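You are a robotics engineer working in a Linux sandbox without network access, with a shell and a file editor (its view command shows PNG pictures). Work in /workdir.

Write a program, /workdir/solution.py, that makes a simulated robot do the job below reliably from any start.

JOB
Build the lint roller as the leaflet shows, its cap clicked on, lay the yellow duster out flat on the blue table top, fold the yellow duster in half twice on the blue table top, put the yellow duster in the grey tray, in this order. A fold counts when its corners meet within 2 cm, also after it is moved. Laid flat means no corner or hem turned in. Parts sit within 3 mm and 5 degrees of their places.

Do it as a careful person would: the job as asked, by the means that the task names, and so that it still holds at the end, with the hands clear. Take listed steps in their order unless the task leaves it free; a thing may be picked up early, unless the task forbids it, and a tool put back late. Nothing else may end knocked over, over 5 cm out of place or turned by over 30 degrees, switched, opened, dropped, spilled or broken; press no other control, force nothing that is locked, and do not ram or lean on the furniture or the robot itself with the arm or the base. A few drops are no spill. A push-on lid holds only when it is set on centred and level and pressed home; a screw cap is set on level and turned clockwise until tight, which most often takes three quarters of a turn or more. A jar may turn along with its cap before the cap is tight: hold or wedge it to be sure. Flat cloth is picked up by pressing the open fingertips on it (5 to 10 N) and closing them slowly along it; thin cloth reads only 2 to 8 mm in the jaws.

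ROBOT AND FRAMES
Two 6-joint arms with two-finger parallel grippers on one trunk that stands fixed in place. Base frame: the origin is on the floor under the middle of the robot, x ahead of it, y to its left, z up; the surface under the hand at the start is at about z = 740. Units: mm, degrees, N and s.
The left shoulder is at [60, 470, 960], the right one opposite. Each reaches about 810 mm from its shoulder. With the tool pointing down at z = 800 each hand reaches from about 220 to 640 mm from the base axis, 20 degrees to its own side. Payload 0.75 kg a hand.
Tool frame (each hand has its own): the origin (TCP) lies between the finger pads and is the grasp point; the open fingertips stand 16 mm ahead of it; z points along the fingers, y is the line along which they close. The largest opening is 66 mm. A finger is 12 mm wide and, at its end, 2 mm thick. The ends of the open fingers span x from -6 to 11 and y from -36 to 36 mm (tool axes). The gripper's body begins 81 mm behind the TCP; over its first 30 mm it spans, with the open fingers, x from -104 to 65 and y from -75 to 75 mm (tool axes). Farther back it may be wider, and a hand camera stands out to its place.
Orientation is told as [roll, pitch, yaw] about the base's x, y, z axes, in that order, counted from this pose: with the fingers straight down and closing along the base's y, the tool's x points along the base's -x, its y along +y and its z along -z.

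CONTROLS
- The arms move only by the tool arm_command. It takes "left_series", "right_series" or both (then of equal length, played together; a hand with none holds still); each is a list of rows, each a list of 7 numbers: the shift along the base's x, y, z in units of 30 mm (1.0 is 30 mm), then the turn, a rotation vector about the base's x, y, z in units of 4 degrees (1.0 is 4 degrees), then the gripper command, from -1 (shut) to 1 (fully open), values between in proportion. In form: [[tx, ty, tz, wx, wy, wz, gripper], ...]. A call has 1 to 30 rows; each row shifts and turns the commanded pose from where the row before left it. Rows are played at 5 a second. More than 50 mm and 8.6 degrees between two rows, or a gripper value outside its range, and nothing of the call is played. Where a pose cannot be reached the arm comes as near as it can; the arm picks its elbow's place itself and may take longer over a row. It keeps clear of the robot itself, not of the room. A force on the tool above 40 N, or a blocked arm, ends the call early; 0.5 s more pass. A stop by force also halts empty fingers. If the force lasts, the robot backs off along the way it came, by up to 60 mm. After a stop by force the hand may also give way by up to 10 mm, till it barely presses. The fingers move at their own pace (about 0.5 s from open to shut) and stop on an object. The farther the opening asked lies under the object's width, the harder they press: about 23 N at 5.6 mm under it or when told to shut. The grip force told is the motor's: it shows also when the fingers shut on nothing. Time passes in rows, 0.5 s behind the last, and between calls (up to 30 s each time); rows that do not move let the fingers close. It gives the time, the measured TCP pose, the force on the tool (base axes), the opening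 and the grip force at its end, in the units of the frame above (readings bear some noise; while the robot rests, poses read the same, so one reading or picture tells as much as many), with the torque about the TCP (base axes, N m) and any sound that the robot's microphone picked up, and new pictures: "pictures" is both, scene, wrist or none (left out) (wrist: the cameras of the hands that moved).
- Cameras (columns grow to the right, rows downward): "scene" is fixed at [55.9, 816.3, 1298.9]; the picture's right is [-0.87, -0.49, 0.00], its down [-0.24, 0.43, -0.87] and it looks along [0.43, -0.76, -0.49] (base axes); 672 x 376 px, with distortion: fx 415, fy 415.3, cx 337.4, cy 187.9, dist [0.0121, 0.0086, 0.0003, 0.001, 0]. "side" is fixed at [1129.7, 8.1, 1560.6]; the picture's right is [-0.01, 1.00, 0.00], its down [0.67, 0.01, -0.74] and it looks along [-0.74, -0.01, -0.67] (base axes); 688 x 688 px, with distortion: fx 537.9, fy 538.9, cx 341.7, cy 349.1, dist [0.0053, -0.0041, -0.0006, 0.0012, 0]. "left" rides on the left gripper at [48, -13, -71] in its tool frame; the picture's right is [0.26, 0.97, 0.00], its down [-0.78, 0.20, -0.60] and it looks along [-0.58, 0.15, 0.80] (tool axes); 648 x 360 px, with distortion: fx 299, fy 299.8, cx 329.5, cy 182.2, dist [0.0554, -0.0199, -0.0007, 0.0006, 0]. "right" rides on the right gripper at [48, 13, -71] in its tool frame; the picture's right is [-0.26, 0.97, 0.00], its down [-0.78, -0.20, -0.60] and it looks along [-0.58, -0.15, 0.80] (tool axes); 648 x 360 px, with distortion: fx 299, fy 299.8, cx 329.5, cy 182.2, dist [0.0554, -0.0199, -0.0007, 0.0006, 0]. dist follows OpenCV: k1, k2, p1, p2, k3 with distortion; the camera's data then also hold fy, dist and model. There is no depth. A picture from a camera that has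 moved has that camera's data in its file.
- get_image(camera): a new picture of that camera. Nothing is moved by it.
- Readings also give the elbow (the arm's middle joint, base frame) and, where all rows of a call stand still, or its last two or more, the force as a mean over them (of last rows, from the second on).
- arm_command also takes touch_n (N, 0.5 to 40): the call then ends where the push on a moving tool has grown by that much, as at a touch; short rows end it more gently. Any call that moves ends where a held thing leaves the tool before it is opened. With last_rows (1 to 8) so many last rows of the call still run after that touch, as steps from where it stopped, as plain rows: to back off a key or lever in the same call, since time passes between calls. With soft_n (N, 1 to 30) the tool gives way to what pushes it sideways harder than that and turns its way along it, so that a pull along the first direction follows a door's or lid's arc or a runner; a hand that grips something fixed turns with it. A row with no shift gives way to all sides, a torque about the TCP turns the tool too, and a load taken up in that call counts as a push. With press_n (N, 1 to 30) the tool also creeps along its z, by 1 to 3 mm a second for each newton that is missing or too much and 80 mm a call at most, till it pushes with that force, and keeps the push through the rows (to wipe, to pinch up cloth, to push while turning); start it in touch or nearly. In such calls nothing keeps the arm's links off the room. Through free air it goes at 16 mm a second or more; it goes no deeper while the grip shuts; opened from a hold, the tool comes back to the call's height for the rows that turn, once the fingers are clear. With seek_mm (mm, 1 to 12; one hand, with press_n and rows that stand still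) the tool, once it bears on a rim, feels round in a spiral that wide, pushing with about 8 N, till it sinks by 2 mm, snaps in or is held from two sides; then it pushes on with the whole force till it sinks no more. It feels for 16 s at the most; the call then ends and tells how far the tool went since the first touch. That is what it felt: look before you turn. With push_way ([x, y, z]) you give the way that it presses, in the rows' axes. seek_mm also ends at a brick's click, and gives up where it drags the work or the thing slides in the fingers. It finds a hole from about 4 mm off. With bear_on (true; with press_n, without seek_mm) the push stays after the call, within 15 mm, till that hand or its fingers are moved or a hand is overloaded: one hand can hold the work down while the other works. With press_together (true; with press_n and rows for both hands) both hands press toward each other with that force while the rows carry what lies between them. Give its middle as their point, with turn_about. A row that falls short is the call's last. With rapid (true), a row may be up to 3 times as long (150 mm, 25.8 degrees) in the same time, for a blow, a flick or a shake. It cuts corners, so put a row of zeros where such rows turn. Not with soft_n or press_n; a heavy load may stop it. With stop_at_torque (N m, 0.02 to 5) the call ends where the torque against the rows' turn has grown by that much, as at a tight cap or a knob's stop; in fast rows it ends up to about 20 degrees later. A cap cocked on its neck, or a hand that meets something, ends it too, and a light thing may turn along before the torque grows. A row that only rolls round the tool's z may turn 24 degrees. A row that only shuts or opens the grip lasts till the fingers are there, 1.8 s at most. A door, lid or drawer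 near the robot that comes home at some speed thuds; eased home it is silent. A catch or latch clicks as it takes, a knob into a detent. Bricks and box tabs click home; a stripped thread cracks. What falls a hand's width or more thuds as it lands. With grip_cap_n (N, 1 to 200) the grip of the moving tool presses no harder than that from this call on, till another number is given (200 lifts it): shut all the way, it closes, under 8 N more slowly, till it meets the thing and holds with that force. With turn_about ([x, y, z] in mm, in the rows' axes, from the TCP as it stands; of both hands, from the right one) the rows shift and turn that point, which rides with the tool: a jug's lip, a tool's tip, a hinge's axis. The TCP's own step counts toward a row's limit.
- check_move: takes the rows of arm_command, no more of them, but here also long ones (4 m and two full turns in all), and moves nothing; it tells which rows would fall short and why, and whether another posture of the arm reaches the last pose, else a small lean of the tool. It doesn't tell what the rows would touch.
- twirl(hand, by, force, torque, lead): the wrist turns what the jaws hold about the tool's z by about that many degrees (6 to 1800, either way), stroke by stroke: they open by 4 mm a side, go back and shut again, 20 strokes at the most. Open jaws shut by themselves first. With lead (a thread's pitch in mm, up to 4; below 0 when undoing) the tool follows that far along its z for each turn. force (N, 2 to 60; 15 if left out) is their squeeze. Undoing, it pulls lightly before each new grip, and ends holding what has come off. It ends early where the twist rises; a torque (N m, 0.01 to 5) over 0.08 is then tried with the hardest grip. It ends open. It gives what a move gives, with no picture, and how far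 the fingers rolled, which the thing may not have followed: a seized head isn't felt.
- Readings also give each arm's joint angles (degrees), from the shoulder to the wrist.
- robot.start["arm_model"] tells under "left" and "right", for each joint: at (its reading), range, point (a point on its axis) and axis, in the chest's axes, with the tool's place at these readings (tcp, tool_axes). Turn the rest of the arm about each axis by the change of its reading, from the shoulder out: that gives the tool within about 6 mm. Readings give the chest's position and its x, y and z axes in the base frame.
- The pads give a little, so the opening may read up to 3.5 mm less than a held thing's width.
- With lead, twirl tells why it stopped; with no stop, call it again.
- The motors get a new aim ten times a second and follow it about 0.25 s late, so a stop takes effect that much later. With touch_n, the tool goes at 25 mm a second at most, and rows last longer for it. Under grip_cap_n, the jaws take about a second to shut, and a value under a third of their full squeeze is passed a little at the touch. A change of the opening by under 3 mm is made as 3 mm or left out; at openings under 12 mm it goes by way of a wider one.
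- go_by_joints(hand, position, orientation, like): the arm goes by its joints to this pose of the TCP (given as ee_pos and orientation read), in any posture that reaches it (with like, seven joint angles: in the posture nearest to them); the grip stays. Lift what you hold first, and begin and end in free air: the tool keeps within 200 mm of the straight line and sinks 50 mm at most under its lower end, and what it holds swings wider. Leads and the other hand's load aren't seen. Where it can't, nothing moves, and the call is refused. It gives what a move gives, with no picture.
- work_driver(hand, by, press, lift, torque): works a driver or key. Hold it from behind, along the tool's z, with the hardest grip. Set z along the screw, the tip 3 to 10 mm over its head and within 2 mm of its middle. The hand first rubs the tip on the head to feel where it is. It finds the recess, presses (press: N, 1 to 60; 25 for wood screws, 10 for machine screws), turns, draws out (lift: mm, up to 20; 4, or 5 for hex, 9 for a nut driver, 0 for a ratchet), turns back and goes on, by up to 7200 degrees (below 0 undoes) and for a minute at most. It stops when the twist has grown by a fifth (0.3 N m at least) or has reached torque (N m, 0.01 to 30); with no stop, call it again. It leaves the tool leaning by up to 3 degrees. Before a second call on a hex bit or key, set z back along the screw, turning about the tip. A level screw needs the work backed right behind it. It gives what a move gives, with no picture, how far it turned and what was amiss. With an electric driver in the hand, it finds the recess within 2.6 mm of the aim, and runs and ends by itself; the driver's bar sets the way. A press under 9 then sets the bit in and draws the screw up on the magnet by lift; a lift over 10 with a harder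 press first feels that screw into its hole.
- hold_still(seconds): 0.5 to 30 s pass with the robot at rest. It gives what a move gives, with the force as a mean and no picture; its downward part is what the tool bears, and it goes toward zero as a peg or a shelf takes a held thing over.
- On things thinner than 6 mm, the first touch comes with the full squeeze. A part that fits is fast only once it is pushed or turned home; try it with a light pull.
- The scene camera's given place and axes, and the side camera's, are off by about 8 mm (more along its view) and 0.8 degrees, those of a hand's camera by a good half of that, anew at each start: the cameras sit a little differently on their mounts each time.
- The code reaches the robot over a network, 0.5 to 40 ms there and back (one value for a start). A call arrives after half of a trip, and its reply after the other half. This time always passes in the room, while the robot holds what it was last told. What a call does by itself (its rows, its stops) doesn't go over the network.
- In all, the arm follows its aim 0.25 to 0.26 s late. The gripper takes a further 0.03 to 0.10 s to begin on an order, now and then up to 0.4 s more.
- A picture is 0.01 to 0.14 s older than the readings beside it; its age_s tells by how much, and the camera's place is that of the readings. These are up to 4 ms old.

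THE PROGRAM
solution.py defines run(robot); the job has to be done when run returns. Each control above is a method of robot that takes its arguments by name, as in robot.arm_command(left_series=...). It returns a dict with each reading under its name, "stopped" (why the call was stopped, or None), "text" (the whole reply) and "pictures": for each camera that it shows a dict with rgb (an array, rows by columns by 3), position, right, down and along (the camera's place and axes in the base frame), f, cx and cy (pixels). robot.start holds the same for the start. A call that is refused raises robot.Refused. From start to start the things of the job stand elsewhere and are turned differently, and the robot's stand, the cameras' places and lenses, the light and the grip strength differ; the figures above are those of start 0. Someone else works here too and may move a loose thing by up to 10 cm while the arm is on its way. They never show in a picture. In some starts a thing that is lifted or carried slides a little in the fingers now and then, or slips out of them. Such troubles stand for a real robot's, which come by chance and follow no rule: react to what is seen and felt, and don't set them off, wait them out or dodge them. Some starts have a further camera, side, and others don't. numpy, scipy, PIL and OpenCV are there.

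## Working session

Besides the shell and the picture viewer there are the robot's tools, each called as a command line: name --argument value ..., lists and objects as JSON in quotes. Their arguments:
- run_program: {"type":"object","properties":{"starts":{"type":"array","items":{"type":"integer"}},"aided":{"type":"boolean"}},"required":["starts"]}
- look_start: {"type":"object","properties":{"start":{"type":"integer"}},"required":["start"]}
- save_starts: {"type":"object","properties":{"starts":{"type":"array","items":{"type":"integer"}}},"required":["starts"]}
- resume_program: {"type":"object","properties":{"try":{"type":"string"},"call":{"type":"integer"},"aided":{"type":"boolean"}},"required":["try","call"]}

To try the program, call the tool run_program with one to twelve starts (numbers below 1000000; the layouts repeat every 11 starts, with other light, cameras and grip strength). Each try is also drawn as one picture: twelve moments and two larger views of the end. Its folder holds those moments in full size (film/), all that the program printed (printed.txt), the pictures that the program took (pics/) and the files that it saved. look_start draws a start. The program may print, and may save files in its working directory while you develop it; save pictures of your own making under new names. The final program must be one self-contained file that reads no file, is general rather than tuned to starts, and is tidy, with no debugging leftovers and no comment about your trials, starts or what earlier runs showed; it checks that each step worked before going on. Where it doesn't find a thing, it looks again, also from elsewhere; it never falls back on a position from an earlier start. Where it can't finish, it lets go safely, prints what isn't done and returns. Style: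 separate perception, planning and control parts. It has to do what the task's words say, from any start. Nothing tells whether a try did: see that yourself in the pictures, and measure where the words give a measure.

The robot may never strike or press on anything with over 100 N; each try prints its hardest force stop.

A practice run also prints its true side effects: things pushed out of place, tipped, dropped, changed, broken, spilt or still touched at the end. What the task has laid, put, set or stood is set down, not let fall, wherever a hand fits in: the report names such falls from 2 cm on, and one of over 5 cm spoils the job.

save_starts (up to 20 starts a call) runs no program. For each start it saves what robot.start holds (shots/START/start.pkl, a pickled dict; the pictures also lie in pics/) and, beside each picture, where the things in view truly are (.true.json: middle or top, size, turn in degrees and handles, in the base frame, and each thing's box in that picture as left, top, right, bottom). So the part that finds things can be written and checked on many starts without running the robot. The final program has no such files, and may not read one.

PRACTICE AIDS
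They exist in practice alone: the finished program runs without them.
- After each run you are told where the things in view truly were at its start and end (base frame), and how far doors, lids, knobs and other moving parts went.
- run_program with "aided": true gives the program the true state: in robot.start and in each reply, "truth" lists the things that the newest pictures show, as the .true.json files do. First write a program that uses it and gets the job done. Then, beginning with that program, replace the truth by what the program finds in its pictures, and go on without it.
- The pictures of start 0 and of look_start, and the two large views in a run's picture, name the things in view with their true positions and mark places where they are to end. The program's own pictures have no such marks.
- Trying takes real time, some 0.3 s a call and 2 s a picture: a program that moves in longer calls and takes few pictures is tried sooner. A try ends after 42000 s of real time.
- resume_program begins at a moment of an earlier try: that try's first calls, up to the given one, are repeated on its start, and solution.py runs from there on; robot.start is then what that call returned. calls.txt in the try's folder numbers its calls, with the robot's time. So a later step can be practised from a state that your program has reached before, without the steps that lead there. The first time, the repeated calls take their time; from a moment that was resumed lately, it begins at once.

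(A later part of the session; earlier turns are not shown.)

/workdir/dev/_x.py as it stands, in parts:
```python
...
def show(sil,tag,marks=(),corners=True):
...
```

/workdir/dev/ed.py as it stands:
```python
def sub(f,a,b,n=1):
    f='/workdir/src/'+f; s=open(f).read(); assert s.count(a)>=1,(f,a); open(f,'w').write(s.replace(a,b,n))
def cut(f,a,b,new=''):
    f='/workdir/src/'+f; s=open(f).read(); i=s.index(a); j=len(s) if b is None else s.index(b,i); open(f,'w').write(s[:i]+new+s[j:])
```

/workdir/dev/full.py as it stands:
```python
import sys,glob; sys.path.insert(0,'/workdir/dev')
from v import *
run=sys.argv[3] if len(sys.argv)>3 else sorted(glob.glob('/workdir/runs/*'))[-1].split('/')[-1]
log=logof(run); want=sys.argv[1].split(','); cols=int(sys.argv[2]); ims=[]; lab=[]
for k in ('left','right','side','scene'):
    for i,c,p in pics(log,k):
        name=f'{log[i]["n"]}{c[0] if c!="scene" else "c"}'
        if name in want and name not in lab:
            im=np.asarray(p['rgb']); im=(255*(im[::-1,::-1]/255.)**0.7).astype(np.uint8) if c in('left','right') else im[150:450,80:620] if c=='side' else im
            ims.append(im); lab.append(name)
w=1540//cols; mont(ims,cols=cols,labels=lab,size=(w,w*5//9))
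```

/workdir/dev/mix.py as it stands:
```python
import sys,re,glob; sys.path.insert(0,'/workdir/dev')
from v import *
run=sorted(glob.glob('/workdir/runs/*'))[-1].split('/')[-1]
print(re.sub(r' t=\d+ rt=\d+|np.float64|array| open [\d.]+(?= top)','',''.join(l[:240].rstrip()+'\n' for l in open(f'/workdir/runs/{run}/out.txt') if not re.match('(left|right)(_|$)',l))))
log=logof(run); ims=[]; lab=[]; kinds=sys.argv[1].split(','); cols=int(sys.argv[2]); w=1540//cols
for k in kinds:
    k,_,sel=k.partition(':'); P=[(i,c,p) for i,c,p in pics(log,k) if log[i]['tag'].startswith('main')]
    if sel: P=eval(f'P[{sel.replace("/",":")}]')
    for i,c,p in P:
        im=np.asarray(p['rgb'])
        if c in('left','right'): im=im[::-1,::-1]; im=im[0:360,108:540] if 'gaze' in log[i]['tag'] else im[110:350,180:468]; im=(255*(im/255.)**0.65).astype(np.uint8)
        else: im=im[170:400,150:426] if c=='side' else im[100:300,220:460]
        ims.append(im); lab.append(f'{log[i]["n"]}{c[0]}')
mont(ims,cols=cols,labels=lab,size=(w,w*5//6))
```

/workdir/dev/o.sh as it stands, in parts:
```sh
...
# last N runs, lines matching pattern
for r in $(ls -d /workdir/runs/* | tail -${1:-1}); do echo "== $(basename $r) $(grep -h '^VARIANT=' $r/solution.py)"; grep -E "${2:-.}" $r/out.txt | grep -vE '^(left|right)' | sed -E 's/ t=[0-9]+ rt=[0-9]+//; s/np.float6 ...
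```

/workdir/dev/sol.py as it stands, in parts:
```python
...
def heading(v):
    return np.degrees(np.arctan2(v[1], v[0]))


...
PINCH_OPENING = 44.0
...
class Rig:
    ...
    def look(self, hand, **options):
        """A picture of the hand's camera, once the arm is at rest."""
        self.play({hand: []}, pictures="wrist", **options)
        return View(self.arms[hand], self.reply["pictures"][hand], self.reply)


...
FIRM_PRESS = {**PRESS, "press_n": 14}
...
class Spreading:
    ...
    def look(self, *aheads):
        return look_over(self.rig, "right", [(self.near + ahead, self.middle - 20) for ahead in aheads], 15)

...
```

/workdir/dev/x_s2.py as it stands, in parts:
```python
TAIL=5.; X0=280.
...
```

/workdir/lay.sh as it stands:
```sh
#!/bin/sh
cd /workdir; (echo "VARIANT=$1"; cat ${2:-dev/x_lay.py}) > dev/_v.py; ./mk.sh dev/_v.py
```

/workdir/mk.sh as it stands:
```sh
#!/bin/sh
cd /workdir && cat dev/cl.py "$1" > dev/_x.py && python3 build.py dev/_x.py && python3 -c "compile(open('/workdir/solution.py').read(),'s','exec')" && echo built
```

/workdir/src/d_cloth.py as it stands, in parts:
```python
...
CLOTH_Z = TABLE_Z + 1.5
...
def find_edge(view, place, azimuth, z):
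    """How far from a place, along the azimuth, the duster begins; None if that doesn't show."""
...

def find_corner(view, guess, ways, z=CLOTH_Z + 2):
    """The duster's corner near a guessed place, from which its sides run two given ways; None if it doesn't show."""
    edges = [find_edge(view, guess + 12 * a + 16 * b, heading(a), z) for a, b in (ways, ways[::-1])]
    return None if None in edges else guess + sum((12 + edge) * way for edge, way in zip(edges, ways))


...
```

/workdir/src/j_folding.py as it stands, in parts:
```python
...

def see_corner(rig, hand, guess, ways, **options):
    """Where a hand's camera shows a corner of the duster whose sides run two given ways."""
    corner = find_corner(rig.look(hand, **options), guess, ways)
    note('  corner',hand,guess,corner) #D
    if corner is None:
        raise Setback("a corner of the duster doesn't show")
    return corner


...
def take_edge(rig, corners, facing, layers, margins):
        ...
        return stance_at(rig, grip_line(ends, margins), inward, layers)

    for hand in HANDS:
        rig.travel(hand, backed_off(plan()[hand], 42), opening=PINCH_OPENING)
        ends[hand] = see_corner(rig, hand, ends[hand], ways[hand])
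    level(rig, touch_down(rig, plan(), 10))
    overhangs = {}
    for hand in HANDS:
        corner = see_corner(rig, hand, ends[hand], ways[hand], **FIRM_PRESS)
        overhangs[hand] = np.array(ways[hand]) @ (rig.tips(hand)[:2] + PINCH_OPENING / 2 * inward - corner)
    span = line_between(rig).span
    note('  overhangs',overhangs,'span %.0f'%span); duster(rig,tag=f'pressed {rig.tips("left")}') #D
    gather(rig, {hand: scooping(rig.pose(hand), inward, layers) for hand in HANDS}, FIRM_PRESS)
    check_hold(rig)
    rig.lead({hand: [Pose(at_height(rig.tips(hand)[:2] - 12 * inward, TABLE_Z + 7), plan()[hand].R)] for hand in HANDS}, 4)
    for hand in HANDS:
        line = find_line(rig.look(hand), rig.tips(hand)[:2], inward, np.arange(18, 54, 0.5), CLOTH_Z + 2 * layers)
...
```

```bash
cd /workdir; sed -n '/^class Line/,$p' src/e_planning.py | head -260; grep -n "^def \|^class \|^[A-Z_]* = " src/e_planning.py
```

```text
class Line(namedtuple("Line", "centre angle span")):
    """A level line between the hands: its middle, its heading from the right hand to the left, and its length."""

    def end(self, hand):
        return self.centre + SIDES[hand] * self.span / 2 * toward(self.angle)

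    def shifted(self, by):
        return self._replace(centre=self.centre + by)

    def inward(self, hand):
        return self.angle + 90 * (1 + SIDES[hand])

    def azimuth(self, hand):
        """On a long line both hands face to the right, so that they can turn far; on a short one they stand back to back."""
        return self.angle + 180 * (self.span > CLOTH_SIZE / 2 or hand == "right")

    def leans(self):
        """Pairs of leans for the left and the right hand that keep them apart, the best first."""
        if self.span > CLOTH_SIZE / 2:
            return sorted(product(LEANS, repeat=2), key=norm)
        return [(-10 - more, -8 + more) for more in (0, 4, -4, 8)]

    def stops(self, way, steps, leans=None):
        """For both hands, a stop for each step: a shift along the way and a height over the table."""
        return {hand: [Pose(at_height(self.end(hand) + shift * way, TABLE_Z + height), tool_axes(self.azimuth(hand), lean))
                       for shift, height in steps] for hand, lean in zip(HANDS, leans or self.leans()[0])}


def leans_apart(span):
    """The leans that keep two hands apart that face each other over a span."""
    return [lean for lean in LEANS if toward(lean) @ [115, -112] < span / 2 - 32] or LEANS[-1:]


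def line_through(ends):
    left, right = (ends[hand][:2] for hand in HANDS)
    return Line((left + right) / 2, heading(left - right), norm(left - right))


# The thickness of the cloth under a pressing fingertip.
LAYER = 0.95
# The duster is carried by a flap along an edge: its width for one layer, for two and for four.
FLAPS = {1: 28.0, 2: 31.0, 4: 34.0}
# How far from the corners the hands take an edge of the open duster and the end of the strip, whose fold is on the right.
MARGINS = {1: {"left": 13, "right": 18}, 2: {"left": 28, "right": 30}}
# The least x of an edge that a hand can take; a nearer one is first drawn ahead from so far within the duster.
NEAREST_EDGE = 278.0
DRAW_DEPTH = 120.0
# The x to which the hands draw the duster's near edge before they carry it over.
DRAW_BACK = 185.0
# A flap is stroked flat over this length.
SWEEP = 46.0


def ease_of(scene, arms, stops, apart=True):
    """How well both hands get through their stops: the least of their room and leeway, and their arms' distance."""
    worst = np.inf
    for places in zip(*stops.values()):
        poses = {hand: within_reach(arms[hand], *place) for hand, place in zip(stops, places)}
        scene.arms = {hand: arms[hand].capsules(pose) for hand, pose in poses.items() if apart}
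        for (hand, pose), place in zip(poses.items(), places):
            arm, tipped = arms[hand], norm(rotvec(pose.R @ place.R.T))
            worst = min(worst, scene.room(arm, pose, hand_points(arm, 10)[::3]) - 8, 2 * arm.leeway(pose) - 6, 60 - tipped)
    return worst


def step_tilt(layers, inward, opening=PINCH_OPENING):
    """The turn that lets the inner fingertip stand on some layers of cloth while the outer one is on the table."""
    return rot(np.degrees(np.arcsin(LAYER * layers / max(opening, 10 + 2 * layers))) * at_height(toward(heading(inward) - 90), 0))


def edge_stance(edge, inward, layers, azimuth, lean):
    """The tool's pose with one fingertip a flap's width within an edge of the duster and the other on the table outside."""
    return tips_at(at_height(edge + (FLAPS[layers] - PINCH_OPENING / 2) * inward, TABLE_Z),
                   step_tilt(layers, inward) @ tool_axes(azimuth, lean))


def scooping(start, inward, layers):
    """The poses on which the outer fingertip slides along the table, as the fingers shut evenly, up to the inner one."""
    axes = step_tilt(layers, inward).T @ start.R
    return [tips_at(start.to_world(TIPS) + at_height((PINCH_OPENING - opening) / 2 * inward, 0),
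                    step_tilt(layers, inward, opening) @ axes) for opening in np.linspace(PINCH_OPENING, 0, 19)[1:]]


def end_of(corners, way):
    """The two corners of a rectangle that lie farthest along a way, by the hand on whose side they lie."""
    return dict(zip(HANDS, sorted(corners[np.argsort(corners @ way)[2:]], key=lambda corner: -corner[1])))


def grip_line(ends, margins):
    """The line between the points at which the hands take an edge with given ends."""
    along = toward(line_through(ends).angle)
    return line_through({hand: ends[hand] - side * margins[hand] * along for hand, side in SIDES.items()})


def plan_edge_grip(scene, arms, line, inward, layers):
    """The poses in which both hands take the edge that runs along a line, or None."""
    scene = copy(scene)
    scene.arms = {}

    @cache
    def stance(hand, lean):
        pose = edge_stance(line.end(hand), inward, layers, line.azimuth(hand), lean)
        return pose if suits(scene, arms[hand], pose) else None

    for leans in line.leans():
        if all(map(stance, HANDS, leans)):
            return dict(zip(HANDS, map(stance, HANDS, leans)))
    return None


def too_near_by(line):
    return max(NEAREST_EDGE - min(line.end(hand)[0] for hand in HANDS), 0)


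def landing_line(ends, overhangs, span, gain):
    """Where to set down a carried edge so that its corners come to lie on the ends of the far edge."""
    way = toward(line_through(ends).angle - 90)
    line = line_through({hand: ends[hand] - (overhangs[hand][0] + gain) * way for hand in HANDS})
    # Where the right end is a fold, only the corners on the left have to meet.
    spare = line.span - span - overhangs["left"][1] - overhangs["right"][1]
    inset = overhangs["left"][1] + (spare / 2 if span > CLOTH_SIZE / 2 else 0)
    return Line(line.end("left") - (inset + span / 2) * toward(line.angle), line.angle, span)


def can_fold_strip(scene, arms, centre, way):
    """Whether a strip that lies along a way, give or take a little, can be taken at its near end and carried over."""
    across = toward(heading(way) + 90)
    for miss in product((-7, 7), repeat=2):
        ends = {hand: centre + miss - CLOTH_SIZE / 2 * way + side * CLOTH_SIZE / 4 * across for hand, side in SIDES.items()}
        line = grip_line(ends, MARGINS[2])
        if plan_edge_grip(scene, arms, line.shifted(too_near_by(line) * way), way, 2) is None:
            return False
    back = (DRAW_BACK - line.centre[0]) / way[0]
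    return ease_of(copy(scene), arms, line.stops(way, [(back, 135), (back + 230, 20)]), False) > 0


def pinwheel(start, goal, grips):
    """The stops on which two fingertips turn the strip from one line to another, each at a corner that leads."""
    lines = [Line(*(a + share * (b - a) for a, b in zip(start, goal))) for share in np.linspace(0, 1, 10)]
    return {hand: [Pose(at_height(line.centre + side * (grips[0] * toward(line.angle) + grips[1] * toward(line.angle + 90)),
                                  TABLE_Z + 3), tool_axes(line.angle - 180, 0)) for line in lines]
            for hand, side in SIDES.items()}


def plan_turn(scene, arms, strip):
    """Where to turn the strip so that it can be folded again, and the hands' stops on the way there; or None."""
    scene, options = copy(scene), []
    for angle, x, y in product(range(168, 193, 6), range(390, 470, 10), range(-115, -10, 10)):
        goal = Line(np.array([x, y]), angle, CLOTH_SIZE)
        cloth = goal.centre + np.array([CLOTH_SIZE / 2 * (a * toward(angle) + b * toward(angle + 90))
                                        for a in (-1, 0, 1) for b in np.linspace(-0.5, 0.5, 7)])
        gap = min(scene.distance(np.insert(cloth, 2, CLOTH_Z, 1)).min(), cloth[:, 0].min() - scene.front + 30)
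        options.append((max(20 - gap, 0) ** 2 + norm(goal.centre - [415, -55]) + 2 * abs(angle - 180), goal))
    best = -np.inf, None
    for _, goal in sorted(options, key=lambda option: option[0])[:20]:
        if can_fold_strip(scene, arms, goal.centre, toward(goal.angle + 180)):
            for grips in ((115, 65), (100, 60)):
                stops = pinwheel(strip, goal, grips)
                best = max(best, (ease_of(scene, arms, stops), (goal.centre, stops)), key=lambda pair: pair[0])
                LAST[0]=max(best[0],-999) #D
                if best[0] > 0:
                    return best[1]
    return best[1]
7:def box_points(*spans, pitch=9.0):
14:GRIPPER_POINTS = np.vstack([box_points(*spans) for spans in GRIPPER_BOXES])
17:def finger_points(opening):
22:def housing_points(arm):
27:def body_points(body):
34:def distance_to(body, points):
43:class Scene:
93:def hand_points(arm, opening, held=None):
98:def straight(start, goal, pace=38.0, turn=6.2):
105:def by_joints(arm, start, goal, pace=40.0):
114:def raised(arm, pose, z):
123:def plan_route(scene, arm, start, goal, points, pace=40.0):
145:HOLDS = {
155:SEATS = {
162:BACK_OFF = 75.0
163:HOVER = 25.0
166:def holding(body, azimuth, lean):
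172:def carrying(held, place, azimuth):
179:def backed_off(pose, by=BACK_OFF):
183:def on_stand(scene, height):
187:def rate(scene, arm, poses, touched):
199:def plan_placing(scene, arm, held):
210:def plan_watching(scene, arm, azimuth):
221:def plan_grasp(scene, arm, body):
240:BAND = 17
241:PINCH_OPENING = 44.0
242:LEANS = (0, 6, -6, 12, -12, 18, -18, 24, -24, 28, 32, 36, 40, 45)
243:SIDES = {"left": 1, "right": -1}
246:def plan_gaze(scene, arm, target, distance, azimuth):
259:def suits(scene, arm, pose):
267:def plan_stance(scene, arm, place, azimuth, leans=LEANS):
273:def lean_of(pose):
277:def plan_pinch(scene, arm, silhouette, tip, azimuths):
304:def within_reach(arm, point, axes):
316:def given_room(scene, arm, stop, way):
324:def plan_lead(arms, starts, stops, pace):
344:def plan_ground(scene):
356:class Line(namedtuple("Line", "centre angle span")):
384:def leans_apart(span):
389:def line_through(ends):
395:LAYER = 0.95
397:FLAPS = {1: 28.0, 2: 31.0, 4: 34.0}
399:MARGINS = {1: {"left": 13, "right": 18}, 2: {"left": 28, "right": 30}}
401:NEAREST_EDGE = 278.0
402:DRAW_DEPTH = 120.0
404:DRAW_BACK = 185.0
406:SWEEP = 46.0
409:def ease_of(scene, arms, stops, apart=True):
421:def step_tilt(layers, inward, opening=PINCH_OPENING):
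426:def edge_stance(edge, inward, layers, azimuth, lean):
432:def scooping(start, inward, layers):
439:def end_of(corners, way):
444:def grip_line(ends, margins):
450:def plan_edge_grip(scene, arms, line, inward, layers):
466:def too_near_by(line):
470:def landing_line(ends, overhangs, span, gain):
480:def can_fold_strip(scene, arms, centre, way):
492:def pinwheel(start, goal, grips):
500:def plan_turn(scene, arms, strip):
```

```bash
cd /workdir; ls runs | tail -3; cat dev/p.sh; tail -20 runs/093_start58/printed.txt; ls runs/093_start58/pics | tail
```

```text
091_start58
092_start58
093_start58
#!/bin/sh
# picture + filtered log of last run
cd /workdir; python3 dev/mix.py "$1" "$2" | grep -E "${3:-.}" | sed -E 's/  +/ /g' | cut -c1-${4:-200}
882_side.json
882_side.png
893_side.json
893_side.png
895_left.json
895_left.png
897_right.json
897_right.png
911_left.json
911_left.png
```

```bash
cd /workdir; cat dev/mix.py; python3 dev/full.py 895l,897r,911l 2 | tail -3; ls -t view | head -3; cat runs/093_start58/*.txt | tail -20 | cut -c1-220
```

```text
import sys,re,glob; sys.path.insert(0,'/workdir/dev')
from v import *
run=sorted(glob.glob('/workdir/runs/*'))[-1].split('/')[-1]
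print(re.sub(r' t=\d+ rt=\d+|np.float64|array| open [\d.]+(?= top)','',''.join(l[:240].rstrip()+'\n' for l in open(f'/workdir/runs/{run}/out.txt') if not re.match('(left|right)(_|$)',l))))
log=logof(run); ims=[]; lab=[]; kinds=sys.argv[1].split(','); cols=int(sys.argv[2]); w=1540//cols
for k in kinds:
    k,_,sel=k.partition(':'); P=[(i,c,p) for i,c,p in pics(log,k) if log[i]['tag'].startswith('main')]
    if sel: P=eval(f'P[{sel.replace("/",":")}]')
    for i,c,p in P:
        im=np.asarray(p['rgb'])
        if c in('left','right'): im=im[::-1,::-1]; im=im[0:360,108:540] if 'gaze' in log[i]['tag'] else im[110:350,180:468]; im=(255*(im/255.)**0.65).astype(np.uint8)
        else: im=im[170:400,150:426] if c=='side' else im[100:300,220:460]
        ims.append(im); lab.append(f'{log[i]["n"]}{c[0]}')
mont(ims,cols=cols,labels=lab,size=(w,w*5//6))
m.png
m_side.png
m_right.png
840 1268.4 s arm_command
841 1269.2 s arm_command
842 1269.9 s arm_command
843 1270.8 s arm_command
844 1273.3 s arm_command
845 1274.8 s arm_command
846 1276.0 s arm_command
847 1277.1 s arm_command
848 1278.2 s arm_command
849 1279.4 s arm_command
850 1280.1 s arm_command
[819] t=1236 rt=10 RECT (350.0, 175.0) sides [358.  173.5 355.4 175.9] faults [3.7 3.2] [[242, 46, 742], [592, 13, 741], [592, 13, 743], [245, 38, 751]] open 0.51 top 751.0 
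[819] t=1236 rt=10 GAPS [  0.   9. 348. 348. 352. 352.]
[830] t=1260 rt=76 drawn ahead [[290, 43, 742], [638, 10, 741], [638, 11, 743], [294, 35, 751]] open 0.5 top 751.0 
[832] t=1262 rt=78   corner left [293.2  39.2] [285.2  39. ]
[834] t=1264 rt=80   corner right [ 275.3 -135.7] [ 265.9 -134.4]
[847] t=1279 rt=145 level left -1.3:39:6 -0.9:33:6 -0.6:29:4 0.0:7:3 0.1:8:3
[847] t=1279 rt=145 level right 1.1:-49:5 0.6:-35:5 -0.1:-32:4 -0.6:-1:4 -0.6:-10:2
[848] t=1280 rt=150   corner left [285.2  39. ] None
[848] t=1280 rt=150 SETBACK a corner of the duster doesn't showTraceback (most recent call last):
  File "/workdir/dev/full.py", line 11, in <module>
    w=1540//cols; mont(ims,cols=cols,labels=lab,size=(w,w*5//9))
                  ~~~~^^^^^^^^^^^^^^^^^^^^^^^^^^^^^^^^^^^^^^^^^^
  File "/workdir/dev/v.py", line 21, in mont
    m=np.vstack([np.hstack(ims[i:i+cols]) for i in range(0,len(ims),cols)])
    return _nx.concatenate(arrs, 0, dtype=dtype, casting=casting)
           ~~~~~~~~~~~~~~~^^^^^^^^^^^^^^^^^^^^^^^^^^^^^^^^^^^^^^^
ValueError: need at least one array to concatenate
```

```bash
cd /workdir; python3 dev/full.py 832l,834r,848l,848l 2 | tail -3
```

```text
(no output)
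```

View /workdir/view/m.png

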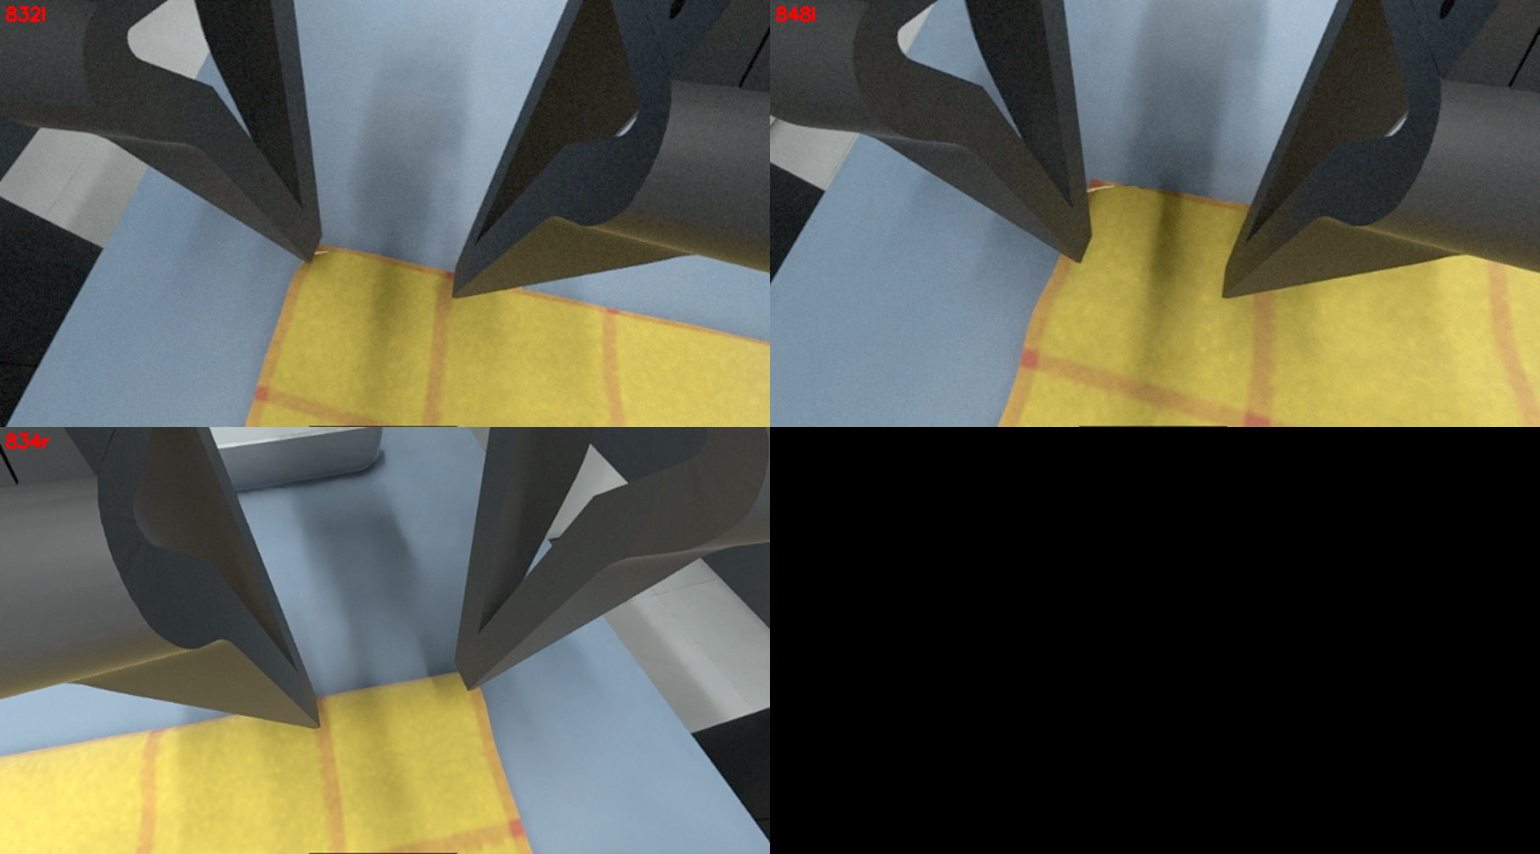

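```bash
cd /workdir; python3 - <<'E'
import sys; sys.path.insert(0,'dev')
from ed import *
sub('d_cloth.py','''def find_corner(view, guess, ways, z=CLOTH_Z + 2):
    """The duster's corner near a guessed place, from which its sides run two given ways; None if it doesn't show."""
    edges = [find_edge(view, guess + 12 * a + 16 * b, heading(a), z) for a, b in (ways, ways[::-1])]''','''def find_corner(view, guess, ways, along=(16, 16), z=CLOTH_Z + 2):
    """The duster's corner near a guessed place; None if it doesn't show.

    Its sides run two given ways, and are looked for at given distances along them.
    """
    edges = [find_edge(view, guess + 12 * a + far * b, heading(a), z) for (a, b), far in zip((ways, ways[::-1]), along[::-1])]''')
sub('j_folding.py','def see_corner(rig, hand, guess, ways, **options):','def see_corner(rig, hand, guess, ways, along=(16, 16), **options):')
sub('j_folding.py','find_corner(rig.look(hand, **options), guess, ways)','find_corner(rig.look(hand, **options), guess, ways, along)')
s=open('dev/x_s2.py').read().replace("see_corner(rig, hand, ends[hand], ways[hand], **FIRM_PRESS)","see_corner(rig, hand, ends[hand], ways[hand], (TAIL+PINCH_OPENING/2, margins[hand]+18), **FIRM_PRESS)")
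open('dev/x_s2.py','w').write(s)
E
./lay.sh "dict(PINCH_OPENING=42.,TAIL=11.)" dev/x_s2.py
```

```text
built
```

resume_program --try "082_start58" --call 814 --aided true

```text
start 58: the program ran to its end; ended at 1346 s after 90 calls; force stops 0; side effects: none; picture: runs/094_start58/film.png
truly, at the start (base frame, mm): roller drum middle [322.0, 168.0, 784.0], turned -48.0 degrees; bearing ring middle [306.0, 338.0, 746.0], turned -147.0 degrees; fresh lint roll middle [402.0, 222.0, 790.0], turned 15.0 degrees; roller cover middle [610.0, 371.0, 802.0], turned -35.0 degrees; roller end cap middle [212.0, 192.0, 749.0], turned 137.0 degrees; yellow duster middle [517.0, -117.0, 762.0], its own corners [[605.0, -31.0, 768.0], [506.0, -91.0, 741.0], [398.0, -151.0, 741.0], [585.0, -128.0, 768.0]], 20% lying open; blue table top top [560.0, -45.0, 740.0], turned -90.0 degrees; tray top [390.0, -390.0, 744.0], turned -90.0 degrees; lint roller handle middle [490.0, 225.0, 849.0], turned -90.0 degrees
truly, at the end (base frame, mm): roller cover middle [488.0, 224.0, 903.0], turned 15.0 degrees; yellow duster middle [407.0, -56.0, 746.0], its own corners [[349.0, -88.0, 753.0], [473.0, 30.0, 742.0], [470.0, 32.0, 743.0], [486.0, 17.0, 756.0]], 25% lying open; blue table top top [560.0, -45.0, 740.0], turned -90.0 degrees; tray top [390.0, -390.0, 744.0], turned -90.0 degrees; lint roller handle middle [489.0, 225.0, 849.0], turned -90.0 degrees; grey tray middle [390.0, -390.0, 755.0], turned -90.0 degrees
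```

```bash
cd /workdir; dev/p.sh left:2/,side:-3/ 4 '.' 230 | tail -42
```

```text
[819] RECT (350.0, 175.0) sides [358.9 173.5 353.7 175.8] faults [2.6 3.4] [[242, 46, 742], [592, 13, 741], [592, 13, 743], [245, 38, 751]] top 751.0
[819] GAPS [ 0. 9. 348. 348. 352. 352.]
[833] drawn ahead [[289, 49, 742], [637, 11, 741], [637, 11, 743], [292, 40, 751]] top 751.0
[835] corner left [294.1 39.1] [283.6 44.1]
[837] corner right [ 275.2 -135.6] [ 262.3 -129.4]
[850] level left -1.7:43:9 -1.1:29:6 -0.6:12:3 -0.5:14:2 -0.5:12:2 -0.5:12:2
[850] level right 0.7:-52:5 0.1:-30:5 -0.2:-32:5 -0.7:1:4 -0.7:-9:3 -0.7:-13:2
[851] corner left [283.6 44.1] [284.7 45.5]
[852] corner right [ 262.3 -129.4] [ 264. -127.5]
[852] overhangs {'left': ([ 9.7, 28.3]), 'right': ([ 9.9, 22.1])} span 124
[853] pressed [312.6 14.4 744.6] [[288, 50, 743], [637, 11, 741], [637, 11, 743], [291, 39, 752]] top 752.0
 [854] main/take_end/gather/play stop: stopped in row 9 (left hand): the held thing left the tool; the commanded pose is now the measured one | sound: None
[855] gathered [2.0, 3.0] [([303.8, 14.7, 745.1]), ([ 294.2, -110.8, 744.7])]
[863] shut [2.0, 2.6] [304.7 12.4 766.1] [ 297.5 -108. 767. ] [[274, 40, 743], [619, 19, 743], [617, 21, 743], [294, 34, 764]] top 779.0
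[864] checkpoint upright2
[864] Line(centre=([301.1, -47.8]), angle=(86.59993395951591), span=(117.62418689864916)) {'left': ([ 9.7, 28.3]), 'right': ([ 9.9, 22.1])}
[865] upright [[241, -97, 741], [469, 28, 743], [466, 30, 743], [268, 33, 865]] top 880.0
[867] far corner [448.7 30.7] [466.9 24.6] [ 456.9 -143.1] None
[869] landing [369.4 1.4 862.4] [ 360.5 -114.8 862.2] [[295, -94, 757], [469, 28, 743], [466, 30, 743], [358, 23, 860]] top 875.0
[871] far corner [466.9 24.6] [466.9 24.6] [ 456.9 -143.1] -11.0
[873] landing [406.3 -0.9 843.5] [ 396.3 -116.1 843.3] [[331, -95, 755], [469, 28, 743], [466, 30, 743], [396, 20, 841]] top 856.0
[875] far corner [466.9 24.6] [466.4 25.1] [ 455.4 -142.5] -12.5
[877] landing [439.8 -0.1 804.8] [ 434.6 -120. 802.5] [[335, -92, 756], [469, 28, 742], [466, 30, 743], [429, 21, 802]] top 817.0
[881] landing [459.8 -3.4 777. ] [ 451.7 -120.4 779.2] [[341, -90, 756], [469, 29, 742], [466, 31, 743], [449, 18, 773]] top 791.0
[883] landing [472.1 -4. 756. ] [ 466.1 -118.9 757.4] [[349, -91, 755], [472, 31, 742], [469, 33, 743], [464, 20, 760]] top 772.0
[887] landed [475.5 -4.3 755.4] [ 468.3 -119.4 756.3] [[351, -90, 755], [472, 31, 742], [470, 33, 744], [467, 20, 760]] top 772.0
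[887] GAPS [ 3. 12. 13. 160. 171. 171.] rel [[-89, -88, 5], [32, 32, -8], [30, 34, -6], [27, 22, 10]]
[887] checkpoint landed
[891] opened [[349, -88, 753], [473, 30, 742], [470, 32, 744], [475, 21, 758]] top 772.0
[891] GAPS [ 4. 9. 12. 167. 170. 171.] rel [[-93, -87, 4], [31, 31, -7], [28, 33, -5], [33, 22, 9]]
[897] =FOLD2 [[349, -88, 753], [473, 30, 742], [470, 32, 743], [486, 17, 756]] top 772.0
[897] GAPS [ 4. 18. 22. 170. 171. 173.] rel [[-96, -86, 4], [28, 32, -6], [26, 34, -6], [42, 19, 8]]
[897] checkpoint fold2
[902] RECT (175, 175) sides [168.6 169.8 177.1 178.6] faults [13.3 8.6] [[349, -88, 753], [473, 30, 742], [470, 32, 743], [486, 17, 756]] top 772.0
[902] GAPS [ 4. 18. 22. 170. 171. 173.]
```

View /workdir/view/m.png

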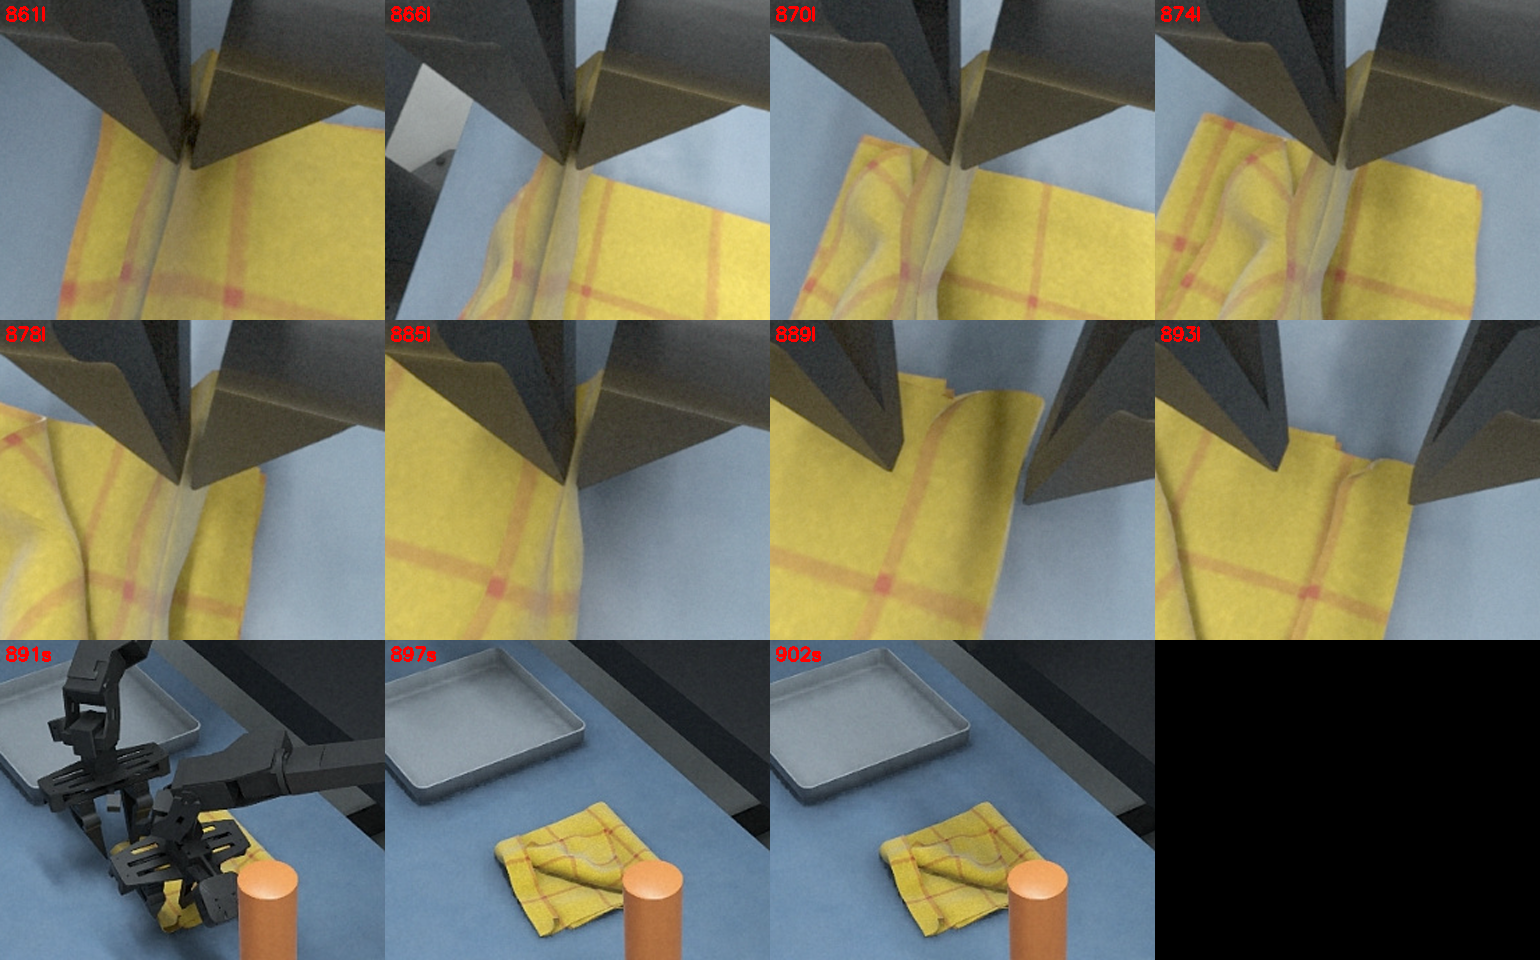

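```bash
cd /workdir; cat dev/x_g6.py; for r in runs/08[7-9]_* runs/09[0-2]_*; do echo == $r; grep -hE "=|gathered|stop" $r/out.txt | sed -E 's/ t=[0-9]+ rt=[0-9]+//; s/np.float64|array//g; s/  +/ /g' | cut -c1-170 | grep -E "^\[[0-9]+\] *=" | head -14; done
```

```text
def main(rig,spy):
    global PINCH_OPENING
    V=dict(ck='082_start58/ck_turned',trials=[]); V.update(VARIANT); globals().update({k:v for k,v in V.items() if k.isupper()})
    restore(rig,f'/workdir/runs/{V["ck"]}.pkl'); h='left'
    for T in V['trials']:
        T=dict(dict(at=100,margin=14,open=44,press=14,rows=12,level=1,lean=0,turn=0,shift=0),**T)
        PINCH_OPENING=T['open']; press={**PRESS,'press_n':T['press']}
        c=own(rig); inward=unit(c[1]-c[0]); across=toward(heading(inward)-90); end=c[0]
        pose=tips_at(at_height(end+T['at']*inward+T['margin']*across,TABLE_Z),tool_axes(heading(inward)-90+T['turn'],T['lean']))
        rig.travel(h,backed_off(pose,42),opening=PINCH_OPENING)
        places=touch_down(rig,{h:pose},10)
        if T['level']: level(rig,places)
        rig.look(h,**press); t0=rig.tips(h); c0=own(rig)
        gather(rig,{h:[rig.pose(h).shifted(at_height(k*T['shift']*T['open']/2*inward,0)) for k in np.linspace(0,1,T['rows']+1)[1:]]},press); w1=rig.width(h); t1=rig.tips(h)
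        rig.lead({h:[Pose(at_height(rig.tips(h)[:2],TABLE_Z+22),pose.R)]},4)
        rig.look(h); c1=own(rig); note('RESULT',list(T.values()),'w',w1,rig.width(h),'place',(np.array([inward,across])@(t0[:2]-c0[0])).round(),'moved',(np.array([inward,across])@(t1-t0)[:2]).round(),'corners',((c1-c0)@inward).round())
        rig.lead({h:[Pose(at_height(rig.tips(h)[:2],TABLE_Z+8),pose.R)]},4)
        rig.grip([h],SHUT,6,**PRESS); rig.grip([h],PINCH_OPENING+2,10,gradually=True,**PRESS); unload(rig,[h],PRESS)
        rig.move(h,rig.pose(h).shifted(40*UP),10); gaps(rig,'restored')
== runs/087_start58
== runs/088_start58
[904] =FOLD2 [[426, -167, 753], [240, -66, 741], [265, -2, 741], [262, 28, 741]] open 0.29 top 784.0 
== runs/089_start58
== runs/090_start58
[904] =FOLD2 [[289, 37, 741], [244, -2, 741], [330, 45, 742], [283, 34, 752]] open 0.23 top 774.0 
== runs/091_start58
[854] =FLAP left 27.0 24 0.077 w 2.6 h 6
[855] =FLAP right 30.0 25 0.117 w 3.0 h 10
[879] =AT left line 42.0 0.1 short 17
[880] =AT right line 46.0 0.096 short 15
[892] =FOLD2 [[534, -4, 749], [527, 16, 741], [527, 16, 743], [541, -13, 741]] open 0.26 top 763.0 
== runs/092_start58
[864] =FLAP left 28.0 25 0.089 w 2.6 h 7
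[865] =FLAP right 32.0 29 0.137 w 8.2 h 10
[889] =AT left line 50.0 0.073 short 29
[890] =AT right line 31.5 0.103 short 8
[902] =FOLD2 [[540, 29, 754], [544, 34, 742], [537, 40, 743], [571, 13, 741]] open 0.27 top 762.0 
```

```bash
cd /workdir; grep -H "RESULT" runs/0[7-9]*/out.txt | sed -E 's/ t=[0-9]+ rt=[0-9]+//; s/np.float64|array//g; s/  +/ /g; s/runs.//; s/_start58.out.txt//' | cut -c1-170
```

```text
073:[753] RESULT [('left', [30.8, 20.7], 1.7, [1.0, 8.0, 24.0]), ('right', [27.5, 17.4], 1.7, [7.0, -16.0, 13.0])] [308.2 95.9 751.2] [ 301.6 -199.5 755.1]
073:[785] RESULT [('left', [27.3, 19.9], 2.0, [1.0, 18.0, 15.0]), ('right', [28.9, 18.6], 2.0, [6.0, -12.0, 13.0])] [293.2 96.1 749.8] [ 297.8 -199.8 756.5]
073:[823] RESULT [('left', [24.8, 19.3], 1.7, [0.0, 18.0, 18.0]), ('right', [23.9, 17.8], 9.6, [-4.0, -18.0, 6.0])] [284. 95.1 751.5] [ 279.7 -206.3 755.6]
073:[863] RESULT [('left', [31.7, 13.6], 1.7, [1.0, 13.0, 22.0]), ('right', [34.5, 18.7], 2.0, [6.0, -10.0, 24.0])] [284.1 93.5 753.3] [ 275.3 -209.4 755.9]
087:[853] RESULT [22.8, 11.6] before [[4, -17, -2], [8, -9, 8]] moved [19. 9.] w 1.7 [[-1, -23, -6], [1, -9, 11]] lifted 1.7 [[-7, -21, -17], [1, -9, 11]]
087:[893] RESULT [24.1, 9.9] before [[5, -15, -2], [8, -10, 11]] moved [21. 11.] w 1.7 [[-14, -15, -8], [0, -1, 17]] lifted 1.7 [[-14, -19, -17], [2, -1, 17]]
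087:[935] RESULT [22.4, 11.6] before [[11, -16, -3], [6, -11, 10]] moved [7. 8.] w 1.3 [[-9, -24, -22], [1, -11, 12]] lifted 1.3 [[-2, -28, -29], [3, -10, 12]]
087:[976] RESULT [23.3, 8.3] before [[8, -13, -1], [5, 0, 18]] moved [15. 10.] w 1.7 [[-15, -16, -23], [3, 7, 24]] lifted 1.7 [[-9, -20, -31], [4, 8, 24]]
087:[1021] RESULT [33.0, 12.5] before [[2, -18, 0], [-5, -1, 11]] moved [13. -4.] w 1.7 [[-5, -15, -9], [7, 8, 22]] lifted 1.7 [[-9, -16, -25], [7, 7, 23]]
087:[1066] RESULT [31.6, 10.0] before [[3, -15, 0], [-3, 0, 13]] moved [13. -4.] w 1.7 [[-2, -16, -8], [1, 4, 13]] lifted 1.7 [[-6, -13, -23], [2, 3, 13]]
087:[1093] RESULT [34.1, 10.2] before [[-2, -15, 0], [-7, 1, 15]] moved [15. 4.] w 0.0 [[-4, -17, -6], [-17, -3, 6]] lifted 0.0 [[-2, -18, -25], [-14, -4, -13]]
087:[1120] RESULT [41.8, 10.2] before [[3, -15, -2], [-22, -3, -3]] moved [1. 8.] w 0.0 [[0, -22, -21], [-18, -10, -16]] lifted 0.0 [[8, -25, -27], [-11, -13, -22]]
089:[837] RESULT [90, 14, 62, 14, 12, 1, 0, 0, 0] w 9.2 9.2 place [93. 16.] moved [-3. -2.] corners [ 23. -29. -32. 24.]
089:[868] RESULT [150, 14, 44, 14, 12, 1, 0, 0, 0] w 1.7 1.7 place [148. 15.] moved [-5. -2.] corners [ 9. -23. -24. 9.]
089:[895] RESULT [210, 14, 62, 8, 12, 0, 0, 0, 0] w 8.9 8.9 place [211. 16.] moved [-0. 4.] corners [ 3. -20. -29. 4.]
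089:[931] RESULT [120, 14, 44, 24, 12, 1, 0, 0, 0] w 1.7 1.7 place [117. 10.] moved [-4. 4.] corners [19. 0. 1. 22.]
089:[961] RESULT [180, 14, 44, 14, 28, 1, 0, 0, 0] w 2.0 2.0 place [180. 15.] moved [-1. -1.] corners [ 9. -15. -11. 25.]
089:[994] RESULT [60, 22, 62, 14, 12, 1, 0, 0, 0] w 4.3 4.3 place [60. 21.] moved [ 0. -4.] corners [29. 4. 4. 16.]
089:[1029] RESULT [120, 14, 62, 8, 12, 1, 0, 0, 0] w 1.7 1.7 place [113. 14.] moved [-7. -6.] corners [11. 5. 5. 13.]
089:[1062] RESULT [180, 14, 62, 24, 12, 1, 0, 0, 0] w 2.0 2.0 place [179. 13.] moved [2. 1.] corners [ 22. -51. -38. 14.]
089:[1095] RESULT [90, 40, 44, 14, 12, 1, 0, 0, 0] w 3.6 3.6 place [96. 37.] moved [-0. -4.] corners [12. 11. 10. 17.]
089:[1125] RESULT [150, 14, 44, 14, 3, 1, 0, 0, 0] w 0.0 0.0 place [149. 13.] moved [-2. -2.] corners [0. 0. 0. 0.]
089:[1156] RESULT [42, 14, 62, 14, 12, 1, 0, 0, 0] w 2.3 2.3 place [40. 11.] moved [3. 0.] corners [32. 2. 1. 13.]
```

```bash
cd /workdir; cat dev/x_g5.py; cat dev/x_n1.py; grep -E "level|overhangs|gathered|pressed|shut|upright|land|swept|FOLD2|stop" runs/091_start58/out.txt | sed -E 's/ t=[0-9]+ rt=[0-9]+//; s/np.float64|array//g; s/  +/ /g' | cut -c1-230; grep -n "TIPS\b.*=\|FINGER" src/a_geometry.py src/e_planning.py | head
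```

```text
def main(rig,spy):
    global LAYER,PINCH_OPENING
    V=dict(ck='082_start58/ck_turned',trials=[]); V.update(VARIANT); globals().update({k:v for k,v in V.items() if k.isupper()})
    restore(rig,f'/workdir/runs/{V["ck"]}.pkl'); h='left'
    for T in V['trials']:
        T=dict(dict(flap=25,margin=14,open=44,press=14,layer=1.2,film=0),**T); note('TRIAL',T)
        FLAPS[2],PINCH_OPENING,LAYER=T['flap'],T['open'],T['layer']; press={**PRESS,'press_n':T['press']}
        c=own(rig); inward=unit(c[1]-c[0]); across=toward(heading(inward)-90); end=c[0]
        ends={'left':end,'right':end+175*across}
        if too_near_by(grip_line(ends,MARGINS[2]))>8: draw_ahead(rig,grip_line(ends,MARGINS[2]).shifted(-15*inward),inward); park(rig,['right']); c=own(rig); inward=unit(c[1]-c[0]); across=toward(heading(inward)-90); end=c[0]
        ways=(inward,across)
        plan=lambda: edge_stance(end+T['margin']*across,inward,2,heading(inward)+90,-10)
        try:
            rig.travel(h,backed_off(plan(),42),opening=PINCH_OPENING); end=see_corner(rig,h,end,ways)
            level(rig,touch_down(rig,{h:plan()},10))
            over=np.array(ways)@(rig.tips(h)[:2]+PINCH_OPENING/2*inward-see_corner(rig,h,end,ways,**press))
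        except Setback as e: note('SETBACK',e); break
        c0=duster(rig); rel=lambda c:[(np.r_[np.array(ways)@(c[k]-rig.tips(h))[:2],(c[k]-rig.tips(h))[2]]).round().astype(int).tolist() for k in (0,3)]
        r0=rel(c0); t0=rig.tips(h); path=scooping(rig.pose(h),inward,2)
        if T['film']:
            for a,b in ((0,9),(9,12),(12,15)):
                rig.play({h:path[a:b]},1,PINCH_OPENING*(1-b/18),gradually=True,pictures='wrist',**press); note('  part',rig.width(h),rel(duster(rig)),round(rig.torque(h) @ unit(np.cross(rig.pose(h).R[:, 1], UP)),2))
            path=path[15:]
        gather(rig,{h:path},press); w1=rig.width(h); r1=rel(duster(rig)); t1=rig.tips(h)
        rig.lead({h:[Pose(at_height(rig.tips(h)[:2]-6*inward,TABLE_Z+25),plan().R)]},4)
        rig.look(h); note('RESULT',over.round(1).tolist(),'before',r0,'moved',(np.array(ways)@(t1-t0)[:2]).round(),'w',w1,r1,'lifted',rig.width(h),rel(duster(rig)))
        rig.lead({h:[Pose(at_height(rig.tips(h)[:2]-8*inward,TABLE_Z+6),plan().R)]},4)
        rig.grip([h],14,3,gradually=True)
        rig.lead({h:[Pose(at_height(rig.tips(h)[:2]-36*inward,TABLE_Z+5),plan().R)]},4)
        rig.move(h,rig.pose(h).shifted(50*UP),10); duster(rig,tag='restored')
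def main(rig,spy):
    V=dict(ck='036_start58/ck_flat',steps='1u2t',centre=None); V.update(VARIANT); globals().update({k:v for k,v in V.items() if k.isupper()})
    restore(rig,f'/workdir/runs/{V["ck"]}.pkl'); centre=np.array(V['centre']) if V['centre'] else own(rig).mean(0)
    try:
        if 'p' in V['steps']:
            # push the flat duster forward by pinching its far part
            c=own(rig); ends=end_of(c,toward(0)); line=line_through({h:ends[h]+[-120,-14*SIDES[h]] for h in HANDS})
            poses={h:plan_stance(rig.scene,rig.arms[h],line.end(h),-90) for h in HANDS}
            for h in HANDS: rig.travel(h,backed_off(poses[h],42),opening=PINCH_OPENING)
            touch_down(rig,poses); rig.move_all({h:rig.pose(h).shifted([V.get('push',34),0,0]) for h in HANDS},4,**PRESS)
            rig.move_all({h:backed_off(rig.pose(h),60) for h in HANDS},10); park(rig); checkpoint(rig,'flat'); centre=duster(rig,tag='pushed')[:,:2].mean(0)
        if '1' in V['steps']: centre=fold(rig,centre,1); checkpoint(rig,'fold1'); note(centre); gaps(rig,'=FOLD1')
        if 'L' in V['steps']:
            line=line_between(rig)._replace(span=V['span']); overhangs={h:np.array(o) for h,o in zip(HANDS,V['over'])}; ends={h:np.array(o,float) for h,o in zip(HANDS,V['ends'])}
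            centre=line_through(lay_on(rig,line,overhangs,ends,FLAP_GAINS[2])).centre-[87,0]; checkpoint(rig,'fold2'); note(centre); gaps(rig,'=FOLD2')
        if 'u' in V['steps']: centre=turn_strip(rig,centre); checkpoint(rig,'turned'); note(centre); gaps(rig,'=TURNED')
        if '2' in V['steps']: centre=fold(rig,centre,2); checkpoint(rig,'fold2'); note(centre); gaps(rig,'=FOLD2')
        if 't' in V['steps']: put_in_tray(rig,centre); gaps(rig,'=TRAY')
    except Setback as e: note('SETBACK',e)
[843] level left -3.1:56:2 -2.7:-6:2
[843] level right 2.9:-60:1 2.0:10:1
[845] overhangs {'left': ([27.2, 24.8]), 'right': ([29.5, 26.5])} span 120
[846] pressed [290.6 11.3 743.3] [[293, 43, 743], [638, 8, 741], [638, 8, 743], [296, 34, 752]] open 0.5 top 752.0 
[848] gathered [2.6, 3.3] [([311.8, -0.3, 743.7]), ([ 296.3, -100.6, 742.9])]
[856] shut [302. 2.4 745.9] [286.3 -96.4 750.4] [[307, 25, 759], [632, 5, 742], [631, 6, 744], [304, 5, 750]] open 0.47 top 767.0 
[857] checkpoint upright2
[858] upright [[285, 34, 875], [477, 35, 742], [477, 35, 743], [281, 14, 866]] open 0.33 top 877.0 
[862] landing [337.4 2. 863.6] [ 320.4 -110. 863.5] [[344, 24, 877], [477, 35, 742], [477, 35, 743], [340, 5, 868]] open 0.29 top 878.0 
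[866] landing [376. 16.3 844.3] [358.5 -96.5 843.7] [[382, 39, 857], [477, 35, 742], [477, 35, 743], [378, 19, 848]] open 0.26 top 859.0 
[870] landing [413.3 6.2 802.7] [ 400.3 -107.1 803.1] [[419, 29, 816], [477, 35, 742], [477, 35, 743], [416, 9, 807]] open 0.25 top 817.0 
[874] landing [428.4 5.5 777.1] [ 416.2 -108.5 777.3] [[434, 29, 790], [477, 35, 742], [477, 35, 743], [431, 9, 781]] open 0.25 top 792.0 
[876] landing [444.1 3.3 753.7] [ 433.6 -110.9 752.3] [[450, 26, 767], [481, 34, 743], [481, 34, 745], [447, 6, 758]] open 0.25 top 768.0 
[878] landed [445.9 3.2 753. ] [ 435.4 -111.8 751.8] [446.5 6.6] [ 434.3 -112.7] [[451, 26, 766], [483, 34, 743], [483, 34, 744], [448, 6, 757]] open 0.25 top 768.0 
[886] swept [([510.5, 15.3, 743.7]), ([ 493.6, -133.8, 745.9])]
[889] swept [([512.7, 19.4, 793.4]), ([ 493.2, -135.5, 798.7])]
[892] =FOLD2 [[534, -4, 749], [527, 16, 741], [527, 16, 743], [541, -13, 741]] open 0.26 top 763.0 
src/a_geometry.py:25:TIPS = np.array([3.9, 0.0, 15.4])
src/a_geometry.py:205:FINGER_SECTIONS = [(15.4, (-0.9, 8.7), (0, 2.2)), (-30, (-19, 21), (3, 22)), (-40, (-28, 31), (3, 28)),
src/a_geometry.py:216:            for side in (-1, 1) for pair in zip(FINGER_SECTIONS, FINGER_SECTIONS[1:])]
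```

```bash
cd /workdir; sed -i "s/film=0),\*\*T)/film=0,lean=0),**T)/; s/heading(inward)+90,-10)/heading(inward)+90,T['lean'])/; s/dict(flap=25,margin=14,open=44,press=14,layer=1.2/dict(flap=30,margin=22,open=44,press=14,layer=0.95/" dev/x_g5.py; grep -n "lean" dev/x_g5.py | cut -c1-200; sed -n '/^def tool_axes/,/^$/p' src/*.py; ./lay.sh "dict(trials=[{},{},dict(margin=16),{},dict(margin=30)])" dev/x_g5.py
```

```text
6:        T=dict(dict(flap=30,margin=22,open=44,press=14,layer=0.95,film=0,lean=0),**T); note('TRIAL',T)
12:        plan=lambda: edge_stance(end+T['margin']*across,inward,2,heading(inward)+90,T['lean'])
def tool_axes(azimuth, lean):
    """Tool axes with the fingers leaning from straight down toward the azimuth."""
    return rot([0, 0, azimuth]) @ rot([0, -lean, 0]) @ TOOL_DOWN

built
```

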